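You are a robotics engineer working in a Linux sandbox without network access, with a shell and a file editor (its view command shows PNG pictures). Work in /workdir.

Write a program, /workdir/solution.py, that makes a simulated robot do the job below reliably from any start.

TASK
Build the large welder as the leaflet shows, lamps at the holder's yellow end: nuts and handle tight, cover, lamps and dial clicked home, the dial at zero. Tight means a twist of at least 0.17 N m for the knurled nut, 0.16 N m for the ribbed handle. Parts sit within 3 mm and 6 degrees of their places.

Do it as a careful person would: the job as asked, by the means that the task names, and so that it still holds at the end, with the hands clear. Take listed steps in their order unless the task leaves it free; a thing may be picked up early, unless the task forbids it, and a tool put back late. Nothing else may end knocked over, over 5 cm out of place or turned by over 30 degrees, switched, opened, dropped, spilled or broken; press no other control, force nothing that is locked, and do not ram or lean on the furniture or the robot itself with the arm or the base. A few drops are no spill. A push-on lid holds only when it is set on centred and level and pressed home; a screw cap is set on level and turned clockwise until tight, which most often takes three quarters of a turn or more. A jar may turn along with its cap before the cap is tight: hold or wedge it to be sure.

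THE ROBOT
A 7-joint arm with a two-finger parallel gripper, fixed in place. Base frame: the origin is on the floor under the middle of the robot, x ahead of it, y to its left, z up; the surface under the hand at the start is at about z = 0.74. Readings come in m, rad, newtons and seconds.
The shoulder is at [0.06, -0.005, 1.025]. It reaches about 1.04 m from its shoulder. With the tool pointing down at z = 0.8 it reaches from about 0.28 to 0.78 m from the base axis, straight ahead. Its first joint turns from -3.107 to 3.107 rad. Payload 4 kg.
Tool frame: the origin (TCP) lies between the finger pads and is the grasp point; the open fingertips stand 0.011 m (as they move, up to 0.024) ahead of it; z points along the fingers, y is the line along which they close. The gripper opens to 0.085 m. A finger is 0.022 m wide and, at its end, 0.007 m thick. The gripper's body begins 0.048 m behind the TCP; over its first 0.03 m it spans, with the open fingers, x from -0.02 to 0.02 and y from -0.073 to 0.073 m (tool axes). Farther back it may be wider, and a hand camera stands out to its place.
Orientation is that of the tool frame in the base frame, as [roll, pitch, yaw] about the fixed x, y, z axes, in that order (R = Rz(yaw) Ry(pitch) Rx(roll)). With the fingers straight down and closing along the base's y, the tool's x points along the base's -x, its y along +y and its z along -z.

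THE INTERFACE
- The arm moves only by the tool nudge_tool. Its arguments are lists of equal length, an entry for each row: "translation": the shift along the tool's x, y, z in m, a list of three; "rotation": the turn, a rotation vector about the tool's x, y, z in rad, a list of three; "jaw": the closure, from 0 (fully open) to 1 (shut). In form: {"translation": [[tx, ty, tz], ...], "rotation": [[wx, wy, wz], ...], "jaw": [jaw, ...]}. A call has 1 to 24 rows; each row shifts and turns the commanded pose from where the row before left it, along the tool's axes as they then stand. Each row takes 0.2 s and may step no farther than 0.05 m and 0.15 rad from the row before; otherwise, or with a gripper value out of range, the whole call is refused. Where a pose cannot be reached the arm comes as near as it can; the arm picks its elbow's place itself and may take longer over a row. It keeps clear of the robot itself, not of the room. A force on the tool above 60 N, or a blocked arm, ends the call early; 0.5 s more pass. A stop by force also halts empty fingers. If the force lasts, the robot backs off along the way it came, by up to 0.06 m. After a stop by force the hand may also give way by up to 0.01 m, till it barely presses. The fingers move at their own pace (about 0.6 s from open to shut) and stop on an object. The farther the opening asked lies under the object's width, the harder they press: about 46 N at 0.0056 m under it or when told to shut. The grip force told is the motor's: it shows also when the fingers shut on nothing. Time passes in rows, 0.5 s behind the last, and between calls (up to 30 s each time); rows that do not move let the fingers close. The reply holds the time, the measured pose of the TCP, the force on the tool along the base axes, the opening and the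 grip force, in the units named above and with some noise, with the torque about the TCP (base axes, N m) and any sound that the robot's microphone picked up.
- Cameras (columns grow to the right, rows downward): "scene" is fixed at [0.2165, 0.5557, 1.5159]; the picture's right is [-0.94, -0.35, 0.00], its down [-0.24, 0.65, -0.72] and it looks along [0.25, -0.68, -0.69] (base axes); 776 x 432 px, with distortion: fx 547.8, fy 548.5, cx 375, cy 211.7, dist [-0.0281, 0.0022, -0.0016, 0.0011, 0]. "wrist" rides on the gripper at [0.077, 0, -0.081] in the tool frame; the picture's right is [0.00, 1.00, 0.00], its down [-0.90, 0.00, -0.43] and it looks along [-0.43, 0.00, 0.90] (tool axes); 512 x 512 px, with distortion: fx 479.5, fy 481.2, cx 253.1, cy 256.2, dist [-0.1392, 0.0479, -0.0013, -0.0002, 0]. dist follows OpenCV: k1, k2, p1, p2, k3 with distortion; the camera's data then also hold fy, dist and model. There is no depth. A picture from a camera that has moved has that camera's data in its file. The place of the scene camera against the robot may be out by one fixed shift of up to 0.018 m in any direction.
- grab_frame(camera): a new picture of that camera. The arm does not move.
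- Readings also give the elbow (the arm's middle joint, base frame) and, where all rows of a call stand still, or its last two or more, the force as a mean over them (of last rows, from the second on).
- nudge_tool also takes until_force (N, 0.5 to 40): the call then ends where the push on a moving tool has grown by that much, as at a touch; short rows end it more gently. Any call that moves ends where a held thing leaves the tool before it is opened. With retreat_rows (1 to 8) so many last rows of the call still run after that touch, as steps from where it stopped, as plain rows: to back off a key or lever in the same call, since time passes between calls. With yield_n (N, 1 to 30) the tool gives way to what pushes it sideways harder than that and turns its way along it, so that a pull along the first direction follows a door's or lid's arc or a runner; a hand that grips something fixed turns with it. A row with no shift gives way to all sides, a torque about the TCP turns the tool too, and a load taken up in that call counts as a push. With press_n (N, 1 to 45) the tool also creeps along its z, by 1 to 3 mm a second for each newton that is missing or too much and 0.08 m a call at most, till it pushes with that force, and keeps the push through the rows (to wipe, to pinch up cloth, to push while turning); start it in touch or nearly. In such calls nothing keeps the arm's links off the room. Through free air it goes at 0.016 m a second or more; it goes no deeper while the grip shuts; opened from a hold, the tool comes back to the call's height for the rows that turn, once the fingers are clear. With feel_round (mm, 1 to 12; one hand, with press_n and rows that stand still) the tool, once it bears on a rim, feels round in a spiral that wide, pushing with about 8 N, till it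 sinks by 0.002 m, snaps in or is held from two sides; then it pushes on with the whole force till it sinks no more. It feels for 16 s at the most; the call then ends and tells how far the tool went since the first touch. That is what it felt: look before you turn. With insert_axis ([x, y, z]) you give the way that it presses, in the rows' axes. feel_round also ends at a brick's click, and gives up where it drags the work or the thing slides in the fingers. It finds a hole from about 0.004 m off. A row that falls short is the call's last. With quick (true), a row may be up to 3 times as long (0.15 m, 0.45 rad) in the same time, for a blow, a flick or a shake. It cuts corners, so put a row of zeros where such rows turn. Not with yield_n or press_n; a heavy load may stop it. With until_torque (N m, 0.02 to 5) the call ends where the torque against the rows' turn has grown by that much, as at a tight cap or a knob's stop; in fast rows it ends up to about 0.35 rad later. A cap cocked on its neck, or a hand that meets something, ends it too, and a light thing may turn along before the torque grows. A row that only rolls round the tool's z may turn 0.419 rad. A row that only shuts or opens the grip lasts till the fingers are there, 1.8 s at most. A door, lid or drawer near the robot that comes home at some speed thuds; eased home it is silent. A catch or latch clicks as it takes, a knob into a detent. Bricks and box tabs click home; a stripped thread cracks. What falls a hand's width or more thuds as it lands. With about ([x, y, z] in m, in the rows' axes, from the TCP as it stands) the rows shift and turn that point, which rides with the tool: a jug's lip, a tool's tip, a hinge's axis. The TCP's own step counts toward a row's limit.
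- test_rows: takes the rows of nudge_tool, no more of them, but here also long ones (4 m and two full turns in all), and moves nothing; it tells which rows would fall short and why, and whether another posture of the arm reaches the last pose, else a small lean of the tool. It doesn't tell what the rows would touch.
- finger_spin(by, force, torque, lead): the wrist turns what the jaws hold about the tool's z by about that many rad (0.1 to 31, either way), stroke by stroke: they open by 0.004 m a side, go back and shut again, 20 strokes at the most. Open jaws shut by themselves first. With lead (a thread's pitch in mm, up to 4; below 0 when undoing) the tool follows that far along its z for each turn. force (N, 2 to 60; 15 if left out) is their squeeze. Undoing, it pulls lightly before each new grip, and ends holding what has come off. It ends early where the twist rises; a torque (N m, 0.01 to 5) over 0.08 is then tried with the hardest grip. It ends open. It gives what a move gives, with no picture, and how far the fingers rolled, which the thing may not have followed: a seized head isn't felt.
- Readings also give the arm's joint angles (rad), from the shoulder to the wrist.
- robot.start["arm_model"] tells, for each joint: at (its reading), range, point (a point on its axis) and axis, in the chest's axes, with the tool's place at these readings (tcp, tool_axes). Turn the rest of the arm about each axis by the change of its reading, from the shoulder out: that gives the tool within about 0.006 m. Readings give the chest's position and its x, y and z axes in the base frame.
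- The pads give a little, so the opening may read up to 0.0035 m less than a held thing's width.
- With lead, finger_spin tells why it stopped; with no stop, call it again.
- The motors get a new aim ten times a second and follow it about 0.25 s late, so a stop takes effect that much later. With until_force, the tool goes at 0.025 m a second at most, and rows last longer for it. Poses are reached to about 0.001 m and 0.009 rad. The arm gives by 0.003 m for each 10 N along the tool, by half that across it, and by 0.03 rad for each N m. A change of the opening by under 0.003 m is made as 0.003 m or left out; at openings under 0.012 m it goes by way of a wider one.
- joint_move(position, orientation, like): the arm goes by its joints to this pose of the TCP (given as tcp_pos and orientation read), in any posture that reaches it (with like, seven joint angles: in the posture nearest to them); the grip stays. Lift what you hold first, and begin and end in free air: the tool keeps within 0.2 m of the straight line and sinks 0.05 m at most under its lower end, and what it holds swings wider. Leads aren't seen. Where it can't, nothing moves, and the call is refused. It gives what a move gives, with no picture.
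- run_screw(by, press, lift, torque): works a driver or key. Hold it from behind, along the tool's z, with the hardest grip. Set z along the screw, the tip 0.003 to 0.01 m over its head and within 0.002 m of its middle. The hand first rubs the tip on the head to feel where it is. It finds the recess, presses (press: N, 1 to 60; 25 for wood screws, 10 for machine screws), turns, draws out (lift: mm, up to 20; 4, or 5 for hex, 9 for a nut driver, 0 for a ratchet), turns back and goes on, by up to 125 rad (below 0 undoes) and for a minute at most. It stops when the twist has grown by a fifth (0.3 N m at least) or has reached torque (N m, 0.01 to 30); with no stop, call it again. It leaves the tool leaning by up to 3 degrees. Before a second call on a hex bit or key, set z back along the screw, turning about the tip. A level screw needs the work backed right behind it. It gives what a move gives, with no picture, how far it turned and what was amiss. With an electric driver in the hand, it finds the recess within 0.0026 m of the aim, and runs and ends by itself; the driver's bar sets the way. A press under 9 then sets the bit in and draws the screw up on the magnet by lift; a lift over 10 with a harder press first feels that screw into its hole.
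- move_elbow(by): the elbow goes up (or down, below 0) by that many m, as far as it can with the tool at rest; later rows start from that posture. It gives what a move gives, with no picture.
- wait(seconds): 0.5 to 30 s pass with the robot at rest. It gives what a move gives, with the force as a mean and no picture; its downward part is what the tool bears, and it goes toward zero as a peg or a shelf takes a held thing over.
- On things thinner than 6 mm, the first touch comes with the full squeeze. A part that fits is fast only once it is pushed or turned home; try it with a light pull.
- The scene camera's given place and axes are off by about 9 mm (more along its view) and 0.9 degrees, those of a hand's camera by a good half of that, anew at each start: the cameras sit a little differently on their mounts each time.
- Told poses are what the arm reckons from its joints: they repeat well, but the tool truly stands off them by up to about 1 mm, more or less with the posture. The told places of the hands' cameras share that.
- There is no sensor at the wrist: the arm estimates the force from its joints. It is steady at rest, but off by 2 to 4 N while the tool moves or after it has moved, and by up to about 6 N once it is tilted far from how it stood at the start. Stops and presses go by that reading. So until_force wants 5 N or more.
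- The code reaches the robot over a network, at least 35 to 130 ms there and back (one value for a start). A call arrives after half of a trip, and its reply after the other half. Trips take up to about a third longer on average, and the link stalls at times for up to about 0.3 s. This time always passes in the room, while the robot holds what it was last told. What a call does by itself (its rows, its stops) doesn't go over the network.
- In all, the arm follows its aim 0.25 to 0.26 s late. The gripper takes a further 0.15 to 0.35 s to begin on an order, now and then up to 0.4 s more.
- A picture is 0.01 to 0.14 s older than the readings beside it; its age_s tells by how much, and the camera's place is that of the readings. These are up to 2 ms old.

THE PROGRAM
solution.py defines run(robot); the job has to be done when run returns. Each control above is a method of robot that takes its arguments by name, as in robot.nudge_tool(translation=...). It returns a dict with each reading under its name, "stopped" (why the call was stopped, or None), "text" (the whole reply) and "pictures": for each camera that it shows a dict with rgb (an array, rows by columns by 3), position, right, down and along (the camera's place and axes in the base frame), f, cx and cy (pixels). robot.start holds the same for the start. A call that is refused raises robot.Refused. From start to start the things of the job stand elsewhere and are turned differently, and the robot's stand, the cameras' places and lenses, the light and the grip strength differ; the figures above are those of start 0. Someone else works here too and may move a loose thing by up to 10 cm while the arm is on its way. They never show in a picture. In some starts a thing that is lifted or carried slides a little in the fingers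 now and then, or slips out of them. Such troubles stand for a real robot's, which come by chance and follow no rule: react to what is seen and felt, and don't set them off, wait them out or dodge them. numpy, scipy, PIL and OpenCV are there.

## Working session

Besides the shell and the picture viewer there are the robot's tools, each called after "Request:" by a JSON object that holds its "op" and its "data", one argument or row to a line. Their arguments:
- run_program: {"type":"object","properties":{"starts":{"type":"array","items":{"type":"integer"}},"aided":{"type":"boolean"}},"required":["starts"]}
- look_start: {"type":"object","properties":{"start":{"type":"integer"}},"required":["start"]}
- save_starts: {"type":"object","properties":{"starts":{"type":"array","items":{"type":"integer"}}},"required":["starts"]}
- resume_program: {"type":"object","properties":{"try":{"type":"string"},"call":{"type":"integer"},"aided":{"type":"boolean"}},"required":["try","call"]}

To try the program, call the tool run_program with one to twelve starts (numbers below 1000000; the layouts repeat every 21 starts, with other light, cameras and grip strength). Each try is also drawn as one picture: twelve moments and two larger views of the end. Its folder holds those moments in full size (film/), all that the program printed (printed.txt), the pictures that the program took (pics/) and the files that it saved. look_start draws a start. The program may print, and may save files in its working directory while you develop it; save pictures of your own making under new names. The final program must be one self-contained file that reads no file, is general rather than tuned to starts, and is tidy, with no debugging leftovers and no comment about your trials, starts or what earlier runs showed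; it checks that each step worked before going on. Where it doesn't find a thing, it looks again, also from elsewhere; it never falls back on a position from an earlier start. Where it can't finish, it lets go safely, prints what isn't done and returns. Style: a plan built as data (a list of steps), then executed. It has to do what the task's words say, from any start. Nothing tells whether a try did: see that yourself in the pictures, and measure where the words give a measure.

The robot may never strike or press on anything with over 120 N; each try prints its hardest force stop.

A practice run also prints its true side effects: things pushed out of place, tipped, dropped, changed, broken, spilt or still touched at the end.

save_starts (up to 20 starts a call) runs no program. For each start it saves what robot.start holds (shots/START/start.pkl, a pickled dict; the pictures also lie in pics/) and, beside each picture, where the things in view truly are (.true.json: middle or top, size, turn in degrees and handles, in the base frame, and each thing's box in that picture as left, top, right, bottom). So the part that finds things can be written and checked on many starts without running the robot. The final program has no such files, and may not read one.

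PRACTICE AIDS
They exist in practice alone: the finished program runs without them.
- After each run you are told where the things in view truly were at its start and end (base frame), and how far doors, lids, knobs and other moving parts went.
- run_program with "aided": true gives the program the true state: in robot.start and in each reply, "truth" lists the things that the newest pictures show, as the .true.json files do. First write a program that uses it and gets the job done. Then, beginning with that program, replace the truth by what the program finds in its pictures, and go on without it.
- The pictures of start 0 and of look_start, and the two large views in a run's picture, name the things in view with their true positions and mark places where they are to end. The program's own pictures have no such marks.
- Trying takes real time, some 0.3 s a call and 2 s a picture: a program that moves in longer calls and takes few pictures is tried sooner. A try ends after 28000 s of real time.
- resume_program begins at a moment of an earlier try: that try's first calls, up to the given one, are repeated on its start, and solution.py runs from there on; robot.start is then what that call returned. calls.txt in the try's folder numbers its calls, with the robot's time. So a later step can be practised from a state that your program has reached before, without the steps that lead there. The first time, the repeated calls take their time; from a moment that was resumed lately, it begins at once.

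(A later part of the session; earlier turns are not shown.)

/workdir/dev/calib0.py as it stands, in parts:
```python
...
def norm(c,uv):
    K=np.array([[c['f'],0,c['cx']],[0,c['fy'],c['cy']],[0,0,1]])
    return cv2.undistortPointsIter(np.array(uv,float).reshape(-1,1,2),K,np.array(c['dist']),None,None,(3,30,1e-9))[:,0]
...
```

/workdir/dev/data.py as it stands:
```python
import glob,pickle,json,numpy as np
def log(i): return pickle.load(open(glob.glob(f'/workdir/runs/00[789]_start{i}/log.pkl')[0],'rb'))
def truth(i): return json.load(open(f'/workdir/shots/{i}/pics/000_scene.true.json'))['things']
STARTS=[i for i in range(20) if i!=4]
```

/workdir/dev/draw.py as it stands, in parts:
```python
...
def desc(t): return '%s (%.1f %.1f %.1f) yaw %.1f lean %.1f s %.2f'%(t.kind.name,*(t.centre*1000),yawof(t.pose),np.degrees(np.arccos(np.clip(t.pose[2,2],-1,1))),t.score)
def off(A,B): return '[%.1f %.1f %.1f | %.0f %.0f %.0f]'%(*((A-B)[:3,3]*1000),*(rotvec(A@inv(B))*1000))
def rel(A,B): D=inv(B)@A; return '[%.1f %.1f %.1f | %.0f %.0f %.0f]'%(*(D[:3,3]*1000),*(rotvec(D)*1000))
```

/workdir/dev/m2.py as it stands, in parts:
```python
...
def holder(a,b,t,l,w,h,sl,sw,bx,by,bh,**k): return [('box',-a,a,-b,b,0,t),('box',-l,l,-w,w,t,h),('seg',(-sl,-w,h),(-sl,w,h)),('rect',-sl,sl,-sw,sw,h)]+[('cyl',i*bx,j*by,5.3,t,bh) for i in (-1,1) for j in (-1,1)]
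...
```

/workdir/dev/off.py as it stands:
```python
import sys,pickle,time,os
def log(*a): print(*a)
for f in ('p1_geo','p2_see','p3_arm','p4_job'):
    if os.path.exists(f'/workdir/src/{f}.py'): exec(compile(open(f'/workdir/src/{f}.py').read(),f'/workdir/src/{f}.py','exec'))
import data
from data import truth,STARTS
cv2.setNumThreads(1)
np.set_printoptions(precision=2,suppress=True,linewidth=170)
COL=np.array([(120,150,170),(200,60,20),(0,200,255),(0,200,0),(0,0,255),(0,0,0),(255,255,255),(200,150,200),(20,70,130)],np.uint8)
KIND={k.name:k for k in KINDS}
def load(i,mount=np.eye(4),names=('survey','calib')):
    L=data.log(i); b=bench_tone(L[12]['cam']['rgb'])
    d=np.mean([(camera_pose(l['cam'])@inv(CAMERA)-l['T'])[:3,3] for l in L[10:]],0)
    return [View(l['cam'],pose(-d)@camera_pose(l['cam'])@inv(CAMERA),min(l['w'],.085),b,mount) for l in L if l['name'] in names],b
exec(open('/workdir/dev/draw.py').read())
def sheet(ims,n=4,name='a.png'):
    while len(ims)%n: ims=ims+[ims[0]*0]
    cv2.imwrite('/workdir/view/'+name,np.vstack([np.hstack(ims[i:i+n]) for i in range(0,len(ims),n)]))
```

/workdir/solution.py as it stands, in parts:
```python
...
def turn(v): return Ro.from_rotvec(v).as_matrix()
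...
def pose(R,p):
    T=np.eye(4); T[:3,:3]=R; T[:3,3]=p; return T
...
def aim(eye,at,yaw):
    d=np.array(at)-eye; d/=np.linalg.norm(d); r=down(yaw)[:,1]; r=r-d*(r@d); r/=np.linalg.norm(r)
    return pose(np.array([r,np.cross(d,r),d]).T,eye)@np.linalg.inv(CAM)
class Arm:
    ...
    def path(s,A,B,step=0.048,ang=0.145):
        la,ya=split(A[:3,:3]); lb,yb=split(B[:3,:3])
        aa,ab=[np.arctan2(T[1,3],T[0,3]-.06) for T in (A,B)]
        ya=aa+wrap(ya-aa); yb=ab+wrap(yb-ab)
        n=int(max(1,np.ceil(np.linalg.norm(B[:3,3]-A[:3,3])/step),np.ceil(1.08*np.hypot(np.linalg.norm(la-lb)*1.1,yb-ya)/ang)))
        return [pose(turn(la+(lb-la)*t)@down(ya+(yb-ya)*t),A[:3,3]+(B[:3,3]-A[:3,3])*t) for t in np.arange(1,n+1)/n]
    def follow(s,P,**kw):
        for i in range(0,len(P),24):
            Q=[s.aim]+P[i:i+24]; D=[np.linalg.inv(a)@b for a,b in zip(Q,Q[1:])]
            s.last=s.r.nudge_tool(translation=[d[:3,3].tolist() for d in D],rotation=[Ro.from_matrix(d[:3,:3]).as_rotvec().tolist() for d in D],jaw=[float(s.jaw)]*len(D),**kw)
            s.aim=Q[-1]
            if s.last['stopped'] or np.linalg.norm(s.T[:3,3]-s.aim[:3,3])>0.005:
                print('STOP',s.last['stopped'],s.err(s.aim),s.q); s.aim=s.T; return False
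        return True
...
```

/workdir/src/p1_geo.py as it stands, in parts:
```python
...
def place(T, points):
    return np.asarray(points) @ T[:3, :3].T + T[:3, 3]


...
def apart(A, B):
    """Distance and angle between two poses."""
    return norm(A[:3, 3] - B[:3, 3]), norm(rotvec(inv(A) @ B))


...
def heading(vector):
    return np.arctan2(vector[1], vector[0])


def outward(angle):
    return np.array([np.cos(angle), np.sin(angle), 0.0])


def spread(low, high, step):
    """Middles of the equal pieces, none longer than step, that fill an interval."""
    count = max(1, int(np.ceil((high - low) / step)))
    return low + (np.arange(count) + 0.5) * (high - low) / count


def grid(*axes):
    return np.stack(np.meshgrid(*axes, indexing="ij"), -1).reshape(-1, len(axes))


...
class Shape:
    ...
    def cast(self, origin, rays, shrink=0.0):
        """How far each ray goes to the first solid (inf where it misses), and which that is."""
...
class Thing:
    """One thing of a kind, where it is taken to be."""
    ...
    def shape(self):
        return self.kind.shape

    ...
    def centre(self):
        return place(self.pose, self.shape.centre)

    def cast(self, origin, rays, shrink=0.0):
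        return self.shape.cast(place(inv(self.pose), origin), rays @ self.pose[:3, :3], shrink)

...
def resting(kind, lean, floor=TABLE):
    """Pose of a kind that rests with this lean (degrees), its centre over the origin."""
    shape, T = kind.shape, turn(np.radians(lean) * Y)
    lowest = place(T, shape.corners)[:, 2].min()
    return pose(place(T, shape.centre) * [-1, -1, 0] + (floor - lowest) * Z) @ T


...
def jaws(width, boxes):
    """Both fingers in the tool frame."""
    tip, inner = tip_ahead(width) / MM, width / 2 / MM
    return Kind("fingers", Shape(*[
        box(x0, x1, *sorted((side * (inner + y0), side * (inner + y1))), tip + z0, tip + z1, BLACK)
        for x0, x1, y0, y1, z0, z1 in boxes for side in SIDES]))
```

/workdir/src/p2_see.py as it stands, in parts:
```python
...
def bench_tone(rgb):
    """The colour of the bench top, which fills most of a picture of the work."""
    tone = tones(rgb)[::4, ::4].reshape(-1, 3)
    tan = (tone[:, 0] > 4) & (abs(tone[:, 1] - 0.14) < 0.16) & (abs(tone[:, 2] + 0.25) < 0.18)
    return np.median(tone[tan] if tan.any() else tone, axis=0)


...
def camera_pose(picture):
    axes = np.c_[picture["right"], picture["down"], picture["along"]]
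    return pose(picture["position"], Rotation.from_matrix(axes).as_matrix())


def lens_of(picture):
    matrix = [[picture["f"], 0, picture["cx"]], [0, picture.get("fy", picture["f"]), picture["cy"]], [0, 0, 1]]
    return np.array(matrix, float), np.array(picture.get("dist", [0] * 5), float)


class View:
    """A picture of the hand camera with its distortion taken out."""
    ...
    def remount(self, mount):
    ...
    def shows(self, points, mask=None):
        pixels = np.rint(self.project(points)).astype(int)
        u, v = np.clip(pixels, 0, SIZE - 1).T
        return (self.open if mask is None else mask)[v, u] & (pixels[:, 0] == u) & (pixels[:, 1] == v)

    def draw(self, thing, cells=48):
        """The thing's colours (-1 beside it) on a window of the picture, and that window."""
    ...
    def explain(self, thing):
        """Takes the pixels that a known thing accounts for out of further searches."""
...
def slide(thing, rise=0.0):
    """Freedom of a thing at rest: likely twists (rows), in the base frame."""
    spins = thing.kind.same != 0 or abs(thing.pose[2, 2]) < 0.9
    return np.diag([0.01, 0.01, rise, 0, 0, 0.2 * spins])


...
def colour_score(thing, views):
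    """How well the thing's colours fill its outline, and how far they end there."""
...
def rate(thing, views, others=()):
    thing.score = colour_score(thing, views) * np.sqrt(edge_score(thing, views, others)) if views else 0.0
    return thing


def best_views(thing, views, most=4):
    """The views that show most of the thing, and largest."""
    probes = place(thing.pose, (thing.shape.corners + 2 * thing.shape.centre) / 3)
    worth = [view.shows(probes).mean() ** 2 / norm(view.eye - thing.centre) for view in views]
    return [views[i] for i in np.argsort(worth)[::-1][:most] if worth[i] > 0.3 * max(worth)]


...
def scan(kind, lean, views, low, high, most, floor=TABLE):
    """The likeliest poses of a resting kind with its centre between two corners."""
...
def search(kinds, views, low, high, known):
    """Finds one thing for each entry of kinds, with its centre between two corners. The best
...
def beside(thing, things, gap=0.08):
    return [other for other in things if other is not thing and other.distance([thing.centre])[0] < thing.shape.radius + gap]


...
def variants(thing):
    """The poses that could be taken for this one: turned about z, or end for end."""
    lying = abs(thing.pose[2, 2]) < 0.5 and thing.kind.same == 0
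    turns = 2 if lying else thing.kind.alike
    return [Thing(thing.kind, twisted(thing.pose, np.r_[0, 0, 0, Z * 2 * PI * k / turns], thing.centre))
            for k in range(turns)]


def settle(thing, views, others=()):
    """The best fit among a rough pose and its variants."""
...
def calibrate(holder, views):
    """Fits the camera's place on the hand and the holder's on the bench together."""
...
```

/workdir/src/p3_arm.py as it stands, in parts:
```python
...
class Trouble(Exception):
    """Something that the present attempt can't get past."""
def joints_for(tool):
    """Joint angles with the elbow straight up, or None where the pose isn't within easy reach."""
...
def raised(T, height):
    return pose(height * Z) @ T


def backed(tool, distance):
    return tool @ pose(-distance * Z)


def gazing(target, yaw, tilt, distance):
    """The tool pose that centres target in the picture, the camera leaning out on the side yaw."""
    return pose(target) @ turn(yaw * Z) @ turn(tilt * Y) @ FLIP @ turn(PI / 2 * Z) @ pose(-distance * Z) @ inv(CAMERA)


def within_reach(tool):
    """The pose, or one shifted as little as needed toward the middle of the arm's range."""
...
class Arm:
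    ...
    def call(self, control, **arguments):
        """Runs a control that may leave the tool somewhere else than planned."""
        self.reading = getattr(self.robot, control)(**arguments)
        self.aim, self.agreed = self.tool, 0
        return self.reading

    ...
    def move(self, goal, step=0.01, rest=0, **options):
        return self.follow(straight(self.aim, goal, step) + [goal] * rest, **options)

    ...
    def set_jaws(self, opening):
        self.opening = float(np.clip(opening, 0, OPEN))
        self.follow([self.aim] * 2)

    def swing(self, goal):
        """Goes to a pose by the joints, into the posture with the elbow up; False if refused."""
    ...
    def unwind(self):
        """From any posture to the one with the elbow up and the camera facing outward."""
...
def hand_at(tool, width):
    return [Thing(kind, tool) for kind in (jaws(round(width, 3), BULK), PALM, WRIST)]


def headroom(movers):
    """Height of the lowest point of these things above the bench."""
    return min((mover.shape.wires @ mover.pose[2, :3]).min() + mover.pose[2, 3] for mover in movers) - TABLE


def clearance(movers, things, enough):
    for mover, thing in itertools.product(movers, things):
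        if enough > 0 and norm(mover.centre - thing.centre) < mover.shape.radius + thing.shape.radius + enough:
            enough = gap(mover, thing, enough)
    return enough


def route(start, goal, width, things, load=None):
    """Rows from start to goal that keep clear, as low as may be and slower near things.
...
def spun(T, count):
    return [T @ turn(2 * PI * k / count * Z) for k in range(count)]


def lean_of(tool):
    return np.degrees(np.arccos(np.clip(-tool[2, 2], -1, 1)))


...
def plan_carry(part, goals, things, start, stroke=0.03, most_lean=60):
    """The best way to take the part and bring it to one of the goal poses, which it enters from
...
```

View /workdir/view/a.png

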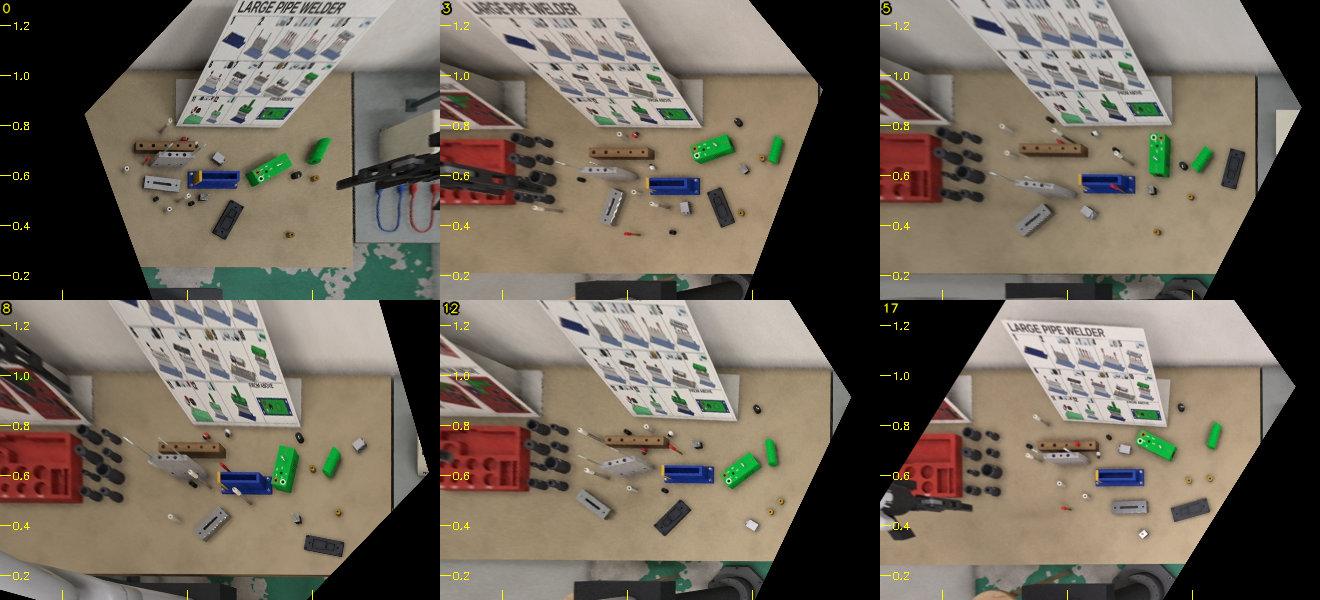

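```bash
cd /workdir && cat > src/p4_bench.py <<'E'


# ---------------------------------------------------------------- knowing the bench

WORK_LOW, WORK_HIGH = np.array([-0.3, -0.54, 0]), np.array([0.37, 0.54, 0])  # about the holder
SURE_SCORE = 0.42


def blue_spot(picture):
    """Where the largest blue patch of a picture lies on the bench, or None."""
    red, green, blue = picture["rgb"].astype(float).transpose(2, 0, 1)
    mask = (blue > 1.8 * red) & (blue > 1.5 * green) & (blue > 30)
    _, _, stats, middles = cv2.connectedComponentsWithStats(np.uint8(mask))
    camera = camera_pose(picture)
    for index in np.argsort(-stats[1:, 4]) + 1:
        ray = camera[:3, :3] @ inv(lens_of(picture)[0]) @ np.r_[middles[index], 1]
        depth = (TABLE + 0.02 - camera[2, 3]) / ray[2]
        point = camera[:3, 3] + depth * ray
        if stats[index, 4] * (depth / picture["f"]) ** 2 > 0.002 and 0.3 < norm(point[:2]) < 0.85 and point[0] > 0.3:
            return point
    return None


class Bench:
    """The things on the bench as they are known, and the looking that keeps them known."""

    def __init__(self, arm):
        self.arm, self.things, self.load = arm, [], None
        self.mount, self.offset, self.tone = np.eye(4), np.zeros(3), None

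    def others(self, *left_out):
        return [thing for thing in self.things if thing not in left_out]

    def around(self, thing):
        """The things that may hide part of this one, the one in the hand included."""
        held = [Thing(self.load.kind, self.arm.tool @ self.load.pose)] if self.load else []
        return beside(thing, self.things) + held

    def go(self, goal, rest=2):
        rows = route(self.arm.aim, goal, max(self.arm.width, self.arm.opening), self.things, self.load)
        if rows is None:
            raise Trouble("there is no clear way for the hand")
        if not self.arm.follow(rows + [goal] * rest):
            raise Trouble("the hand was stopped on its way")

    def photograph(self):
        picture = self.arm.robot.grab_frame(camera="wrist")["pictures"]["wrist"]
        return picture, self.arm.tool, min(OPEN, self.arm.width)

    def develop(self, picture, _, width):
        tool = pose(-self.offset) @ camera_pose(picture) @ inv(CAMERA)
        view = View(picture, tool, width, self.tone, self.mount)
        record(self, picture, view)  #DEV
        return view

    def snap(self):
        return self.develop(*self.photograph())

    def viewpoint(self, target, yaw, tilt, distance, unlike=()):
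        """A free pose near the wished one that shows the target, from another side than unlike."""
        blockers = [thing for thing in self.things if 0.003 < thing.distance([target])[0] < 0.2]
        options = grid((0, 0.5, -0.5, 1.1, -1.1, 1.8, -1.8), np.arange(-0.8, 0.85, 0.1), (1, 1.2, 1.45, 1.8))
        costs = abs(options - (0, tilt, 1)) @ (0.9, 1, 1)
        for aside, lean, scale in options[np.argsort(costs)]:
            tool = gazing(target, yaw + aside, lean, distance * scale)
            camera = tool @ CAMERA
            if joints_for(tool) is None or any(camera[:3, 2] @ view.pose[:3, 2] > 0.9 for view in unlike):
                continue
            hand = hand_at(tool, self.arm.width)
            hidden = any(thing.cast(camera[:3, 3], camera[None, :3, 2])[0][0] < distance * scale - 0.02 for thing in blockers)
            if not hidden and clearance(hand, self.things, min(0.025, headroom(hand))) >= 0.025:
                return tool
        raise Trouble("there is no place to look from")

    def look(self, target, yaw, distance, tilts=(-0.05, 0.55)):
        views = []
        for tilt in tilts:
            self.go(self.viewpoint(target, yaw, tilt, distance, views))
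            views.append(self.snap())
        return views

    def sweep(self, middle):
        """Photographs the whole work area from above, row by row."""
        shots = []
        for row, x in enumerate((0.24, 0.03, -0.18)):
            for y in np.linspace(-0.47, 0.47, 6)[::(-1) ** row]:
                target = np.array([middle[0] + x, middle[1] + y, TABLE])
                out = target - SHOULDER
                tilt = np.clip(1.6 * (0.6 - norm(out[:2])), -0.5, 0.3)
                self.go(within_reach(gazing(target, heading(out), tilt, 0.4 / np.cos(tilt))), rest=1)
                shots.append(self.photograph())
        return shots

    def find_holder(self):
        """Roughly where the holder is: from the scene camera, or else from the hand."""
        robot = self.arm.robot
        middle = blue_spot(robot.grab_frame(camera="scene")["pictures"]["scene"])
        for side in (0, -0.6, 0.6):
            if middle is None:
                self.go(gazing(0.55 * outward(side) + TABLE * Z, side, 0.1, 0.45))
                middle = blue_spot(self.photograph()[0])
        if middle is None:
            raise Trouble("the holder isn't to be seen")
        return middle

    def survey(self):
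        """Calibrates the hand camera on the holder and finds all the things."""
        middle = self.find_holder()
        shots = self.sweep(middle)
        for yaw, tilt in ((1.6, 0.5), (0.0, 0.6), (0.0, 0.0), (-1.6, 0.5)):
            self.go(within_reach(gazing(middle, yaw, tilt, 0.28)), rest=3)
            shots.append(self.photograph())
        self.tone = bench_tone(shots[-2][0]["rgb"])
        self.offset = np.median([(camera_pose(picture) @ inv(CAMERA) - tool)[:3, 3] for picture, tool, _ in shots], axis=0)
        views = [self.develop(*shot) for shot in shots]
        guesses = scan(HOLDER, 0, views[-4:], middle - 0.08, middle + 0.08, 1)
        if not guesses:
            raise Trouble("the holder isn't where it seemed to be")
        self.holder = max(variants(guesses[0]), key=lambda option: colour_score(option, views[-4:]))
        self.holder.loose = False
        self.mount = calibrate(self.holder, best_views(self.holder, views, 9))
        for view in views:
            view.remount(self.mount)
        log("holder", desc(rate(self.holder, views[-4:])), "mount", off(self.mount, np.eye(4)), self.offset * 1000)  #DEV
        self.things = [self.holder]
        self.take_stock(views)

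    def take_stock(self, views):
        """Finds the loose things anew in pictures of the whole work area."""
        self.things = [thing for thing in self.things if not thing.loose]
        self.overview = views
        for view, thing in itertools.product(views, self.things):
            view.explain(thing)
        for group in (KINDS[:8], KINDS[8:]):
            wanted = [kind for kind in group for _ in range(kind.count - sum(thing.kind is kind for thing in self.things))]
            self.things += search(wanted, views, self.holder.centre + WORK_LOW, self.holder.centre + WORK_HIGH, self.things)
        for thing in self.things:
            thing.loose &= bool(thing.kind.hold)
            self.ground(thing)
        log("stock", "; ".join(desc(thing) for thing in self.things))  #DEV

    def ground(self, thing):
        """Sets a loose thing down on what lies under its middle."""
        if thing.loose:
            origin = thing.centre + (headroom([thing]) + TABLE + 0.008 - thing.centre[2]) * Z
            drops = [other.cast(origin, -Z[None])[0][0] for other in beside(thing, self.things, 0.0)]
            floor = origin[2] - min([drop for drop in drops if drop > 0] + [origin[2] - TABLE])
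            rise = floor - TABLE - headroom([thing])
            if abs(rise) < 0.006:
                thing.pose = raised(thing.pose, rise)

    def refresh(self, views, middle, reach):
        """Brings the loose things within reach of a point up to date; one that isn't found gets score 0."""
        near = [thing for thing in self.things if thing.distance([middle])[0] < reach + 0.1]
        shown = [thing for thing in near if thing.loose and thing.distance([middle])[0] < reach
                 and sum(view.shows(thing.centre[None])[0] for view in views) >= min(2, len(views))]
        missing = []
        for thing in shown:
            seen = settle(thing, views, beside(thing, self.things))
            log("  seen", desc(seen), off(seen.pose, thing.pose))  #DEV
            if seen.score < SURE_SCORE:
                missing.append(thing)
            else:
                thing.pose, thing.score = seen.pose, seen.score
                self.ground(thing)
        if not missing:
            return
        for view, thing in itertools.product(views, near):
            if thing not in missing:
                view.explain(thing)
        found = search([thing.kind for thing in missing], views, middle - reach - 0.1, middle + reach + 0.1, self.others(*missing))
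        for thing in missing:
            same = [seen for seen in found if seen.kind is thing.kind]
            seen = min(same, key=lambda seen: norm(seen.centre - thing.centre), default=Thing(thing.kind, thing.pose))
            found = [other for other in found if other is not seen]
            thing.pose, thing.score = seen.pose, seen.score
            self.ground(thing)
            log("  sought", desc(thing))  #DEV

    def locate(self, part, yaw):
        """Measures a part from close by, looking farther round where it isn't in its place."""
        close = 0.15 + 1.2 * part.shape.radius
        for distance in (close, close, 0.36, close, close):
            before = part.centre
            self.refresh(self.look(before, yaw, distance), before, 0.06)
            if part.score and distance == close and norm(part.centre - before) < 0.04:
                return True
        return False
E
cat > src/p5_job.py <<'E'


# ---------------------------------------------------------------- the job

@dataclass
class Step:
    """A part goes to its seat, given in mm in the frame of a thing fitted before it. It is
    guided over the last stroke mm, and then left, clicked home or screwed to a twist (N m)."""
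    name: str
    kind: Kind
    base: str
    seat: tuple
    stroke: float
    finish: str = "set"
    twist: float = 0.0


PLAN = [
    Step("plate", PLATE, "holder", (0, 0, 6), 30),
    Step("probe", PROBE, "plate", (0, 0, 38), 32),
    Step("first heater", HEATER, "plate", (-27, 0, 22), 48),
    Step("second heater", HEATER, "plate", (27, 0, 22), 48),
    Step("first ceramic spacer", CERAMIC, "plate", (-STUD, 0, 70), 60),
    Step("second ceramic spacer", CERAMIC, "plate", (STUD, 0, 70), 60),
    Step("heat shield", SHIELD, "plate", (0, 0, 81.5), 36),
    Step("first short spacer", SPACER, "plate", (-STUD, 0, 96), 34),
    Step("second short spacer", SPACER, "plate", (STUD, 0, 96), 34),
    Step("flange", FLANGE, "plate", (0, 0, 110), 20),
    Step("first nut", NUT, "plate", (-STUD, 0, 118), 12, "screw", 0.17),
    Step("second nut", NUT, "plate", (STUD, 0, 118), 12, "screw", 0.17),
    Step("thermostat", THERMOSTAT, "flange", (-25.5, 0, 8), 2),
    Step("cooler", COOLER, "flange", (16.3, 0, 8), 2),
    Step("cover", COVER, "flange", (0, 0, 8), 39, "click"),
    Step("dial", DIAL, "cover", (-26.8, 0, 28), 11, "click"),
    Step("white lamp", WHITE_LAMP, "cover", (-59, -14, 18.7), 9.3, "click"),
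    Step("red lamp", RED_LAMP, "cover", (-59, 14, 18.7), 9.3, "click"),
    Step("handle", HANDLE, "cover", (24, 0, 28), 12, "screw", 0.16),
]


class Job:
    """Handles the parts."""

    def __init__(self, robot):
        self.arm = Arm(robot)
        self.bench = Bench(self.arm)
        self.fitted = {}

    def prepare(self):
        self.arm.unwind()
        self.bench.survey()
        self.fitted["holder"] = self.bench.holder

    def seats(self, step):
        seat = self.fitted[step.base].pose @ pose(np.array(step.seat) * MM)
        return spun(seat, step.kind.same or 24)

    def plan(self, part, goals, stroke, most_lean):
        return plan_carry(part, goals, self.bench.others(part), self.arm.aim, stroke, most_lean)

    def choose(self, kind):
        """The loose part of this kind to take next; the bench is searched again if none is known."""
        bench = self.bench
        for _ in range(2):
            parts = [thing for thing in bench.things if thing.kind is kind and thing.loose and thing.score]
            if parts:
                return max(parts, key=lambda part: clearance([part], bench.others(part), 0.05))
            bench.take_stock([bench.develop(*shot) for shot in bench.sweep(bench.holder.centre)])
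        raise Trouble(f"no {kind.name} is to be seen")

    def take(self, part, tool, grip):
        """Grips the part and lifts it; False where it isn't as planned."""
        arm, bench = self.arm, self.bench
        arm.opening = grip.opening
        bench.go(backed(tool, 0.045))
        view, others = bench.snap(), bench.around(part)
        seen = rate(fit(part, [view], None, others), [view], others)
        log("  last look", desc(seen), off(seen.pose, part.pose), "lean %.0f" % lean_of(tool))  #DEV
        if seen.score < LEAST_SCORE or apart(seen.pose, part.pose)[0] > 0.004:
            return False
        tool, part.pose = seen.pose @ inv(part.pose) @ tool, seen.pose
        if not (arm.move(backed(tool, 0.025), 0.01) and arm.move(tool, 0.004, rest=1, until_force=8)):
            arm.move(backed(tool, 0.045))
            return False
        arm.set_jaws(grip.width - 0.007)
        log("  gripped %.1f of %.1f, %.0f N" % (arm.width * 1000, grip.width * 1000, arm.reading["gripper_force"]), off(arm.tool, tool), arm.force)  #DEV
        if not -0.0045 < arm.width - grip.width < 0.003:
            self.let_go(grip)
            return False
        bench.things.remove(part)
        bench.load = Thing(part.kind, inv(arm.tool) @ part.pose)
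        self.study_load(bench.snap())
        return arm.move(raised(tool, 0.03), 0.006)

    def study_load(self, view):
        """Measures how the part sits between the fingers."""
        load, tool = self.bench.load, view.tool
        held = Thing(load.kind, tool @ load.pose)
        freedom = np.array([np.r_[0.001 * tool[:3, 0], 0, 0, 0], np.r_[0.001 * tool[:3, 1], 0, 0, 0],
                            np.r_[0.0005 * Z, 0, 0, 0], np.r_[0, 0, 0, 0.01 * tool[:3, 1]], np.r_[0, 0, 0, 0.01 * Z]])
        others = [Thing(jaws(view.width, BULK), tool)]
        seen = rate(fit(held, [view], freedom, others), [view], others)
        log("  in hand", rel(inv(tool) @ seen.pose, load.pose), "s %.2f" % seen.score)  #DEV
        load.pose = inv(tool) @ seen.pose

    def let_go(self, grip):
        """Opens the fingers and draws them back; a held part stays where it is."""
        arm, bench = self.arm, self.bench
        tool = arm.tool
        arm.set_jaws(grip.opening)
        arm.move(backed(arm.aim, 0.045), 0.008)
        if bench.load:
            bench.things.append(Thing(bench.load.kind, tool @ bench.load.pose, 1.0))
            bench.load = None
        return bench.things[-1]

    def aim_for(self, goal):
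        """The tool's pose that brings the held part to the goal."""
        load = self.bench.load
        if load.kind.same == 0:
            goal = goal @ turn(heading((inv(goal) @ self.arm.aim @ load.pose)[:, 0]) * Z)
        return goal @ inv(load.pose)

    def insert(self, step, grip, goal):
        """Lines the held part up over its seat and lowers it; gives how far it stays above the seat."""
        arm, bench = self.arm, self.bench
        base, stroke = self.fitted[step.base], step.stroke * MM
        seat = inv(base.pose) @ goal
        bench.go(raised(goal, stroke + 0.015) @ inv(bench.load.pose))
        for height in (0.006, 0.003):
            view = bench.snap()
            self.study_load(view)
            seen = fit(base, [view], 0.05 * slide(base), bench.around(base), blurs=(2, 1.5, 1, 0.8, 0.8))
            log("  base", off(seen.pose, base.pose), "arm", off(view.tool, arm.aim))  #DEV
            target = self.aim_for(seen.pose @ seat)
            arm.move(raised(target, stroke + height), 0.004, rest=2)
        log("  over", off(bench.snap().tool, arm.aim), arm.force)  #DEV
        arm.move(raised(target, -0.002), 0.002, rest=1, until_force=7)
        short = arm.tool[2, 3] - target[2, 3]
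        log("  down: short %.1f" % (short * 1000), off(arm.tool, target), arm.force, arm.reading["stopped"])  #DEV
        if short > 0.003 and (step.finish == "set" or short > stroke - 0.002):
            bench.snap()  #DEV
            arm.call("nudge_tool", translation=[[0, 0, 0]] * 2, rotation=[[0, 0, 0]] * 2, jaw=[1 - arm.opening / OPEN] * 2,
                     press_n=10, feel_round=3, insert_axis=(-arm.tool[2, :3]).tolist())
            short = arm.tool[2, 3] - target[2, 3]
            log("  felt: short %.1f" % (short * 1000), off(arm.tool, target), arm.force, arm.reading["text"])  #DEV
        bench.snap()  #DEV
        return short

    def screw(self, step):
        for _ in range(4):
            self.arm.call("finger_spin", by=20, lead=1.5, torque=1.35 * step.twist, force=20)
            log("  spin", self.arm.reading["text"], self.arm.tool[2, 3])  #DEV
            if self.arm.reading["stopped"]:
                break

    def press(self, force):
        arm = self.arm
        top = arm.tool[2, 3]
        arm.follow([arm.aim] * 8, press_n=force, insert_axis=(-arm.tool[2, :3]).tolist())
        log("  pressed %.1f" % ((top - arm.tool[2, 3]) * 1000), arm.reading["text"])  #DEV
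        arm.aim = arm.tool
        arm.move(raised(arm.aim, force * 0.0003), 0.003, rest=1)

    def stage(self, part, goals, stroke, most_lean):
        """Puts the part down in a free place, and in a way, from which it can be fitted."""
        bench = self.bench
        spots = [bench.holder.centre * [1, 1, 0] + (x, y, 0) for x in np.arange(-0.22, 0.1, 0.03) for y in np.arange(-0.35, 0.36, 0.03)]
        others = bench.others(part)
        room = np.min([thing.distance(np.array(spots) + (TABLE + 0.01) * Z) for thing in others], axis=0)
        merit = np.minimum(room, 0.11) - 0.3 * abs(norm(spots, axis=1) - 0.5) - 0.03 * norm(spots - part.centre, axis=1)
        spot = spots[np.argmax(merit)]
        for lean in sorted(part.kind.rests):
            rests = [pose(spot) @ turn(a * Z) @ T for a in spread(-PI, PI, PI / 6)
                     for T in spun(resting(part.kind, lean), 2 if lean == 90 else 1)]
            if lean == 90:
                rests = [T for T in rests if self.plan(Thing(part.kind, T), [resting_at for resting_at in spun(pose(spot) @ resting(part.kind, 0), 12)], 0.03, 60)]
            plan = self.plan(part, rests, 0.03, 60)
            if plan:
                break
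        else:
            raise Trouble(f"the {part.kind.name} can't be gripped where it is")
        tool, grip, goal = plan
        log("  staging at", desc(Thing(part.kind, goal)))  #DEV
        if self.take(part, tool, grip):
            bench.go(raised(goal, 0.02) @ inv(bench.load.pose))
            self.study_load(bench.snap())
            target = self.aim_for(goal)
            self.arm.move(raised(target, 0.006), 0.005)
            self.arm.move(raised(target, -0.001), 0.0015, rest=1, until_force=6)
            log("  set down", off(self.arm.tool, target), self.arm.force)  #DEV
            self.let_go(grip)

    def check(self, step, part, goal):
        """Measures the fitted part and what it sits on; True if it is in its place."""
        bench, base = self.bench, self.fitted[step.base]
        seat = inv(base.pose) @ goal
        views = bench.look(part.centre, heading(self.arm.aim[:3, 0]), 0.16 + part.shape.radius)
        if base is not bench.holder:
            seen = fit(base, views, 0.1 * slide(base), bench.around(base), blurs=(2, 1.5, 1, 0.8, 0.8))
            log("  base", off(seen.pose, base.pose))  #DEV
            base.pose = seen.pose
        others = bench.around(part)
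        seen = rate(fit(part, views, slide(part, 0.004), others), views, others)
        log("  check", desc(seen), rel(seen.pose, base.pose @ seat), "from release", off(seen.pose, part.pose))  #DEV
        part.pose = raised(seen.pose, goal[2, 3] - seen.pose[2, 3])
        return True

    def fit_part(self, step):
        """Carries out one step, trying again where something goes amiss."""
        arm, bench = self.arm, self.bench
        stroke, most_lean = step.stroke * MM + 0.01, 0 if step.finish == "screw" else 60
        for _ in range(7):
            if abs(arm.reading["joint angles"][2]) > 0.5:
                bench.go(within_reach(raised(arm.aim, max(0, 1.08 - arm.aim[2, 3]))))
                arm.swing(arm.aim)
            arm.opening = 0.06
            part = self.choose(step.kind)
            plan = self.plan(part, self.seats(step), stroke, most_lean)
            if not bench.locate(part, heading(plan[0][:3, 0] if plan else part.centre - SHOULDER)):
                continue
            plan = self.plan(part, self.seats(step), stroke, most_lean)
            if plan is None:
                self.stage(part, self.seats(step), stroke, most_lean)
                continue
            tool, grip, goal = plan
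            if not self.take(part, tool, grip):
                continue
            self.insert(step, grip, goal)
            if step.finish == "screw":
                self.screw(step)
            if step.finish == "click":
                self.press(30)
            part = self.let_go(grip)
            if self.check(step, part, goal):
                part.loose = False
                self.fitted[step.name] = part
                return
        raise Trouble("it didn't succeed in several attempts")


def run(robot):
    job, left = Job(robot), list(PLAN)
    try:
        job.prepare()
        while left:
            mark(job, left)  #DEV
            job.fit_part(left[0])
            left.pop(0)
    except (Trouble, robot.Refused) as trouble:
        print(f"Stopped: {trouble}. Not done: {', '.join(step.name for step in left)}.")
E
cat > dev/harness.py <<'E'

# ---- development harness
import pickle, time, os, traceback, json
cv2.setNumThreads(1)
np.set_printoptions(precision=1, suppress=True, linewidth=200)
_log = open('log.txt', 'w'); _rec = []; _t = [0.0, 0]; _pics = {}
def log(*a):
    print('%4d %4.0f' % (_t[1], _t[0]), *a, file=_log, flush=True)
def _dump(things): return [(t.kind.name, t.pose.copy(), t.score, t.loose) for t in things]
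def record(bench, picture, view):
    _rec.append(dict(n=picture['n'], tool=view.tool, width=view.width, tone=bench.tone, mount=bench.mount, things=_dump(bench.things),
                     load=_dump([bench.load]) if bench.load else None))
def mark(job, left):
    b = job.bench
    log('==', left[0].name if left else 'end', 'cpu %.0f' % time.process_time(), np.round(job.arm.reading['joint angles'], 2).tolist())
    pickle.dump(dict(things=_dump(b.things), fitted={k: b.things.index(v) for k, v in job.fitted.items()}, mount=b.mount, offset=b.offset, tone=b.tone,
                     left=len(left), aim=job.arm.aim, opening=job.arm.opening, call=_t[1]), open('state_%d.pkl' % _t[1], 'wb'))
    pickle.dump(_rec, open('rec.pkl', 'wb'))
class _Robot:
    def __init__(self, robot): self._r = robot; self.start = robot.start; self.Refused = robot.Refused
    def __getattr__(self, name):
        def f(**k):
            _t[1] += 1
            r = getattr(self._r, name)(**k)
            _t[0] = r.get('t', _t[0])
            for p in r.get('pictures', {}).values(): p['n'] = _t[1]
            if r.get('truth'): _truth.append((_t[1], r['truth']))
            if 'sound' in r.get('text', '').lower() or 'heard' in r.get('text', '').lower(): log('  SOUND', r['text'][-160:].replace('\n', ' '))
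            return r
        return f
_truth = []
_run = run
def run(robot):
    global PLAN
    if os.path.exists('/workdir/dev/resume.txt'):
        s = pickle.load(open(open('/workdir/dev/resume.txt').read().strip(), 'rb'))
        _t[1] = s['call']; PLAN = PLAN[len(PLAN) - s['left']:]
        def prepare(job):
            b = job.bench; K = {k.name: k for k in KINDS}
            b.things = [Thing(K[n], T, sc, lo) for n, T, sc, lo in s['things']]; b.holder = b.things[0]
            job.fitted = {k: b.things[i] for k, i in s['fitted'].items()}
            b.mount, b.offset, b.tone = s['mount'], s['offset'], s['tone']; job.arm.aim, job.arm.opening = s['aim'], s['opening']
        Job.prepare = prepare
    try:
        _run(_Robot(robot))
    except Exception:
        log(traceback.format_exc()); print(traceback.format_exc()[-600:])
    log('END cpu %.0f' % time.process_time())
    pickle.dump(_rec, open('rec.pkl', 'wb')); pickle.dump(_truth, open('truth.pkl', 'wb'))
E
cat > build.py <<'E'
import sys,glob
src=''.join(open(f).read() for f in sorted(glob.glob('/workdir/src/p*.py')))
if 'final' in sys.argv:
    src=''.join(l for l in src.splitlines(True) if '#DEV' not in l)
else:
    src+='\n\n'+open('/workdir/dev/draw.py').read()+open('/workdir/dev/harness.py').read()
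compile(src,'solution.py','exec')
open('/workdir/solution.py','w').write(src); print(len(src.splitlines()),'lines')
E
sed -i "s/for f in ('p1_geo','p2_see','p3_arm','p4_job'):/def record(*a): pass\nfor f in ('p1_geo','p2_see','p3_arm','p4_bench','p5_job'):/" dev/off.py
python3 build.py
head -c 600 runs/009_start14/calls.txt; ls runs/009_start14 runs/009_start14/pics | head -30
```

```text
1512 lines
1 5.4 s nudge_tool
2 6.2 s nudge_tool
3 8.6 s joint_move
4 8.7 s grab_frame
5 10.6 s nudge_tool
6 10.6 s grab_frame
7 12.4 s nudge_tool
8 12.5 s grab_frame
9 15.7 s nudge_tool
10 17.7 s joint_move
11 17.8 s grab_frame
12 19.8 s nudge_tool
13 21.8 s joint_move
14 21.9 s grab_frame
15 24.0 s nudge_tool
16 24.1 s grab_frame
17 26.0 s nudge_tool
18 26.1 s grab_frame
19 27.9 s nudge_tool
20 28.0 s grab_frame
21 29.8 s nudge_tool
22 29.9 s grab_frame
23 32.2 s nudge_tool
24 32.3 s grab_frame
25 37.3 s nudge_tool
26 37.4 s grab_frame
27 40.1 s nudge_tool
28 40.2 s grab_frame
29 43.8 s nudge_tool
30 4runs/009_start14:
calls.txt
film
film.png
log.pkl
pics
printed.txt
solution.py

runs/009_start14/pics:
000_scene.json
000_scene.png
000_wrist.json
000_wrist.png
005_wrist.json
005_wrist.png
008_wrist.json
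008_wrist.png
010_wrist.json
010_wrist.png
014_wrist.json
014_wrist.png
018_wrist.json
018_wrist.png
020_wrist.json
020_wrist.png
022_wrist.json
022_wrist.png
025_wrist.json
025_wrist.png
```

```bash
cd /workdir && python3 - <<'E'
s=open('dev/harness.py').read()
s=s.replace("            for p in r.get('pictures', {}).values(): p['n'] = _t[1]\n","            if 'wrist' in r.get('pictures', {}): _pics[len(_pics)] = 1; r['pictures']['wrist']['n'] = (len(_pics), _t[1])\n")
open('dev/harness.py','w').write(s)
E
python3 build.py; wc -l src/*; cat runs/009_start14/pics/005_wrist.json
```

```text
1512 lines
  329 src/p1_geo.py
  381 src/p2_see.py
  294 src/p3_arm.py
  188 src/p4_bench.py
  251 src/p5_job.py
 1443 total
{"position": [0.4156, -0.6068, 1.149], "right": [-0.0017, -1.0, -0.0001], "down": [-1.0, 0.0017, 0.0055], "along": [-0.0055, 0.0002, -1.0], "f": 479.5, "cx": 253.1, "cy": 256.2, "fy": 481.2, "dist": [-0.1392, 0.0479, -0.0013, -0.0002, 0], "model": "radial", "age_s": 0.031}
```

Request:
{"op": "run_program", "data": {
  "starts": [0,3,7],
  "aided": true
}}

```text
start 0: the program ran to its end; ended at 156 s after 99 calls; force stops 0; side effects: none; picture: runs/010_start0/film.png
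truly, at the start (base frame, m): large heating plate middle [0.661, 0.096, 0.805], turned -91.0 degrees; cartridge heater middle [0.793, 0.116, 0.772], turned 81.0 degrees; cartridge heater middle [0.514, 0.049, 0.772], turned -26.0 degrees; temperature probe middle [0.663, 0.188, 0.764], turned 51.0 degrees; ceramic spacer middle [0.476, 0.096, 0.752], turned 14.0 degrees; short spacer middle [0.522, 0.139, 0.747], turned 10.0 degrees; ceramic spacer middle [0.635, 0.261, 0.752], turned 41.0 degrees; short spacer middle [0.504, -0.002, 0.747], turned -7.0 degrees; heat shield middle [0.58, 0.118, 0.747], turned -97.0 degrees; mounting flange middle [0.44, -0.151, 0.747], turned 150.0 degrees; long-spindle thermostat middle [0.528, -0.046, 0.759], turned 88.0 degrees; finned cooler middle [0.681, -0.11, 0.748], turned -125.0 degrees; knurled nut middle [0.379, -0.398, 0.746], turned 5.0 degrees; knurled nut middle [0.605, -0.497, 0.746], turned -157.0 degrees; large welder cover middle [0.635, -0.304, 0.76], turned -60.0 degrees; red panel lamp middle [0.762, 0.023, 0.748], turned -90.0 degrees
truly, at the end (base frame, m): large heating plate middle [0.6, -0.09, 0.813], turned -90.0 degrees; cartridge heater middle [0.793, 0.116, 0.772], turned 81.0 degrees; cartridge heater middle [0.514, 0.049, 0.772], turned -26.0 degrees; temperature probe middle [0.6, -0.09, 0.81], turned -42.0 degrees; ceramic spacer middle [0.476, 0.096, 0.752], turned 14.0 degrees; short spacer middle [0.522, 0.139, 0.747], turned 10.0 degrees; ceramic spacer middle [0.635, 0.261, 0.752], turned 41.0 degrees; short spacer middle [0.504, -0.002, 0.747], turned -7.0 degrees; heat shield middle [0.58, 0.118, 0.747], turned -97.0 degrees; mounting flange middle [0.44, -0.151, 0.747], turned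 150.0 degrees; long-spindle thermostat middle [0.528, -0.046, 0.759], turned 88.0 degrees; finned cooler middle [0.681, -0.11, 0.748], turned -125.0 degrees; knurled nut middle [0.379, -0.398, 0.746], turned 5.0 degrees; large welder cover middle [0.635, -0.304, 0.76], turned -60.0 degrees; red panel lamp middle [0.762, 0.023, 0.748], turned -90.0 degrees; white panel lamp middle [0.738, -0.021, 0.748], turned -147.0 degrees
Stopped: the hand was stopped on its way. Not done: first heater, second heater, first ceramic spacer, second ceramic spacer, heat shield, first short spacer, second short spacer, flange, first nut, second nut, thermostat, cooler, cover, dial, white lamp, red lamp, handle.

start 3: the program ran to its end; ended at 159 s after 99 calls; force stops 0; side effects: none; picture: runs/010_start3/film.png
truly, at the start (base frame, m): large heating plate middle [0.585, 0.025, 0.805], turned -90.0 degrees; cartridge heater middle [0.465, -0.164, 0.772], turned 46.0 degrees; cartridge heater middle [0.449, 0.268, 0.772], turned 16.0 degrees; temperature probe middle [0.355, -0.045, 0.764], turned -162.0 degrees; ceramic spacer middle [0.745, 0.006, 0.752], turned -49.0 degrees; short spacer middle [0.574, 0.18, 0.747], turned -78.0 degrees; ceramic spacer middle [0.52, -0.049, 0.752], turned 161.0 degrees; short spacer middle [0.365, -0.184, 0.747], turned -130.0 degrees; heat shield middle [0.465, 0.054, 0.747], turned 158.0 degrees; mounting flange middle [0.465, -0.374, 0.747], turned -158.0 degrees; long-spindle thermostat middle [0.615, -0.472, 0.759], turned 35.0 degrees; finned cooler middle [0.46, -0.238, 0.748], turned -170.0 degrees; knurled nut middle [0.442, -0.457, 0.746], turned -81.0 degrees; knurled nut middle [0.66, -0.542,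 0.746], turned -84.0 degrees; large welder cover middle [0.692, -0.351, 0.76], turned -71.0 degrees; red panel lamp middle [0.753, -0.039, 0.748], turned -42.0 degrees
truly, at the end (base frame, m): large heating plate middle [0.55, -0.191, 0.813], turned -90.0 degrees; cartridge heater middle [0.465, -0.164, 0.772], turned 46.0 degrees; cartridge heater middle [0.449, 0.268, 0.772], turned 16.0 degrees; temperature probe middle [0.55, -0.191, 0.81], turned 123.0 degrees; ceramic spacer middle [0.745, 0.006, 0.752], turned -49.0 degrees; short spacer middle [0.574, 0.18, 0.747], turned -78.0 degrees; ceramic spacer middle [0.52, -0.049, 0.752], turned 161.0 degrees; short spacer middle [0.365, -0.184, 0.747], turned -130.0 degrees; heat shield middle [0.465, 0.054, 0.747], turned 158.0 degrees; mounting flange middle [0.465, -0.374, 0.747], turned -158.0 degrees; long-spindle thermostat middle [0.615, -0.472, 0.759], turned 35.0 degrees; finned cooler middle [0.46, -0.238, 0.748], turned -170.0 degrees; knurled nut middle [0.442, -0.457, 0.746], turned -81.0 degrees; knurled nut middle [0.66, -0.542, 0.746], turned -84.0 degrees; large welder cover middle [0.692, -0.351, 0.76], turned -71.0 degrees; red panel lamp middle [0.753, -0.039, 0.748], turned -42.0 degrees
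Stopped: the hand was stopped on its way. Not done: first heater, second heater, first ceramic spacer, second ceramic spacer, heat shield, first short spacer, second short spacer, flange, first nut, second nut, thermostat, cooler, cover, dial, white lamp, red lamp, handle.

start 7: the program ran to its end; ended at 141 s after 86 calls; force stops 0; side effects: lw probe is still touched; picture: runs/010_start7/film.png
truly, at the start (base frame, m): large heating plate middle [0.536, -0.008, 0.805], turned -79.0 degrees; cartridge heater middle [0.483, 0.028, 0.772], turned -5.0 degrees; cartridge heater middle [0.485, -0.088, 0.772], turned 160.0 degrees; temperature probe middle [0.447, 0.075, 0.764], turned 10.0 degrees; ceramic spacer middle [0.625, -0.221, 0.752], turned 146.0 degrees; short spacer middle [0.593, 0.068, 0.747], turned -91.0 degrees; ceramic spacer middle [0.743, 0.021, 0.752], turned -11.0 degrees; short spacer middle [0.74, -0.185, 0.747], turned 69.0 degrees; heat shield middle [0.421, 0.185, 0.747], turned 8.0 degrees; mounting flange middle [0.368, -0.433, 0.747], turned 95.0 degrees; long-spindle thermostat middle [0.724, -0.414, 0.759], turned 42.0 degrees; finned cooler middle [0.489, -0.631, 0.748], turned -153.0 degrees; knurled nut middle [0.369, -0.625, 0.746], turned -22.0 degrees; knurled nut middle [0.557, -0.607, 0.746], turned 111.0 degrees; large welder cover middle [0.561, -0.46, 0.76], turned -120.0 degrees; red panel lamp middle [0.635, -0.114, 0.748], turned -22.0 degrees
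truly, at the end (base frame, m): large heating plate middle [0.549, -0.239, 0.813], turned -90.0 degrees; cartridge heater middle [0.483, 0.028, 0.772], turned -5.0 degrees; cartridge heater middle [0.485, -0.088, 0.772], turned 160.0 degrees; temperature probe middle [0.451, 0.076, 0.794], turned 9.0 degrees; ceramic spacer middle [0.625, -0.221, 0.752], turned 146.0 degrees; short spacer middle [0.593, 0.068, 0.747], turned -91.0 degrees; ceramic spacer middle [0.743, 0.021, 0.752], turned -11.0 degrees; short spacer middle [0.74, -0.185, 0.747], turned 69.0 degrees; heat shield middle [0.421, 0.185, 0.747], turned 8.0 degrees; mounting flange middle [0.368, -0.433, 0.747], turned 95.0 degrees; long-spindle thermostat middle [0.724, -0.414, 0.759], turned 42.0 degrees; finned cooler middle [0.489, -0.631, 0.748], turned -153.0 degrees; knurled nut middle [0.369, -0.625, 0.746], turned -22.0 degrees; knurled nut middle [0.557, -0.607, 0.746], turned 111.0 degrees; large welder cover middle [0.561, -0.46, 0.76], turned -120.0 degrees; red panel lamp middle [0.635, -0.114, 0.748], turned -22.0 degrees
Stopped: there is no clear way for the hand. Not done: probe, first heater, second heater, first ceramic spacer, second ceramic spacer, heat shield, first short spacer, second short spacer, flange, first nut, second nut, thermostat, cooler, cover, dial, white lamp, red lamp, handle.
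```

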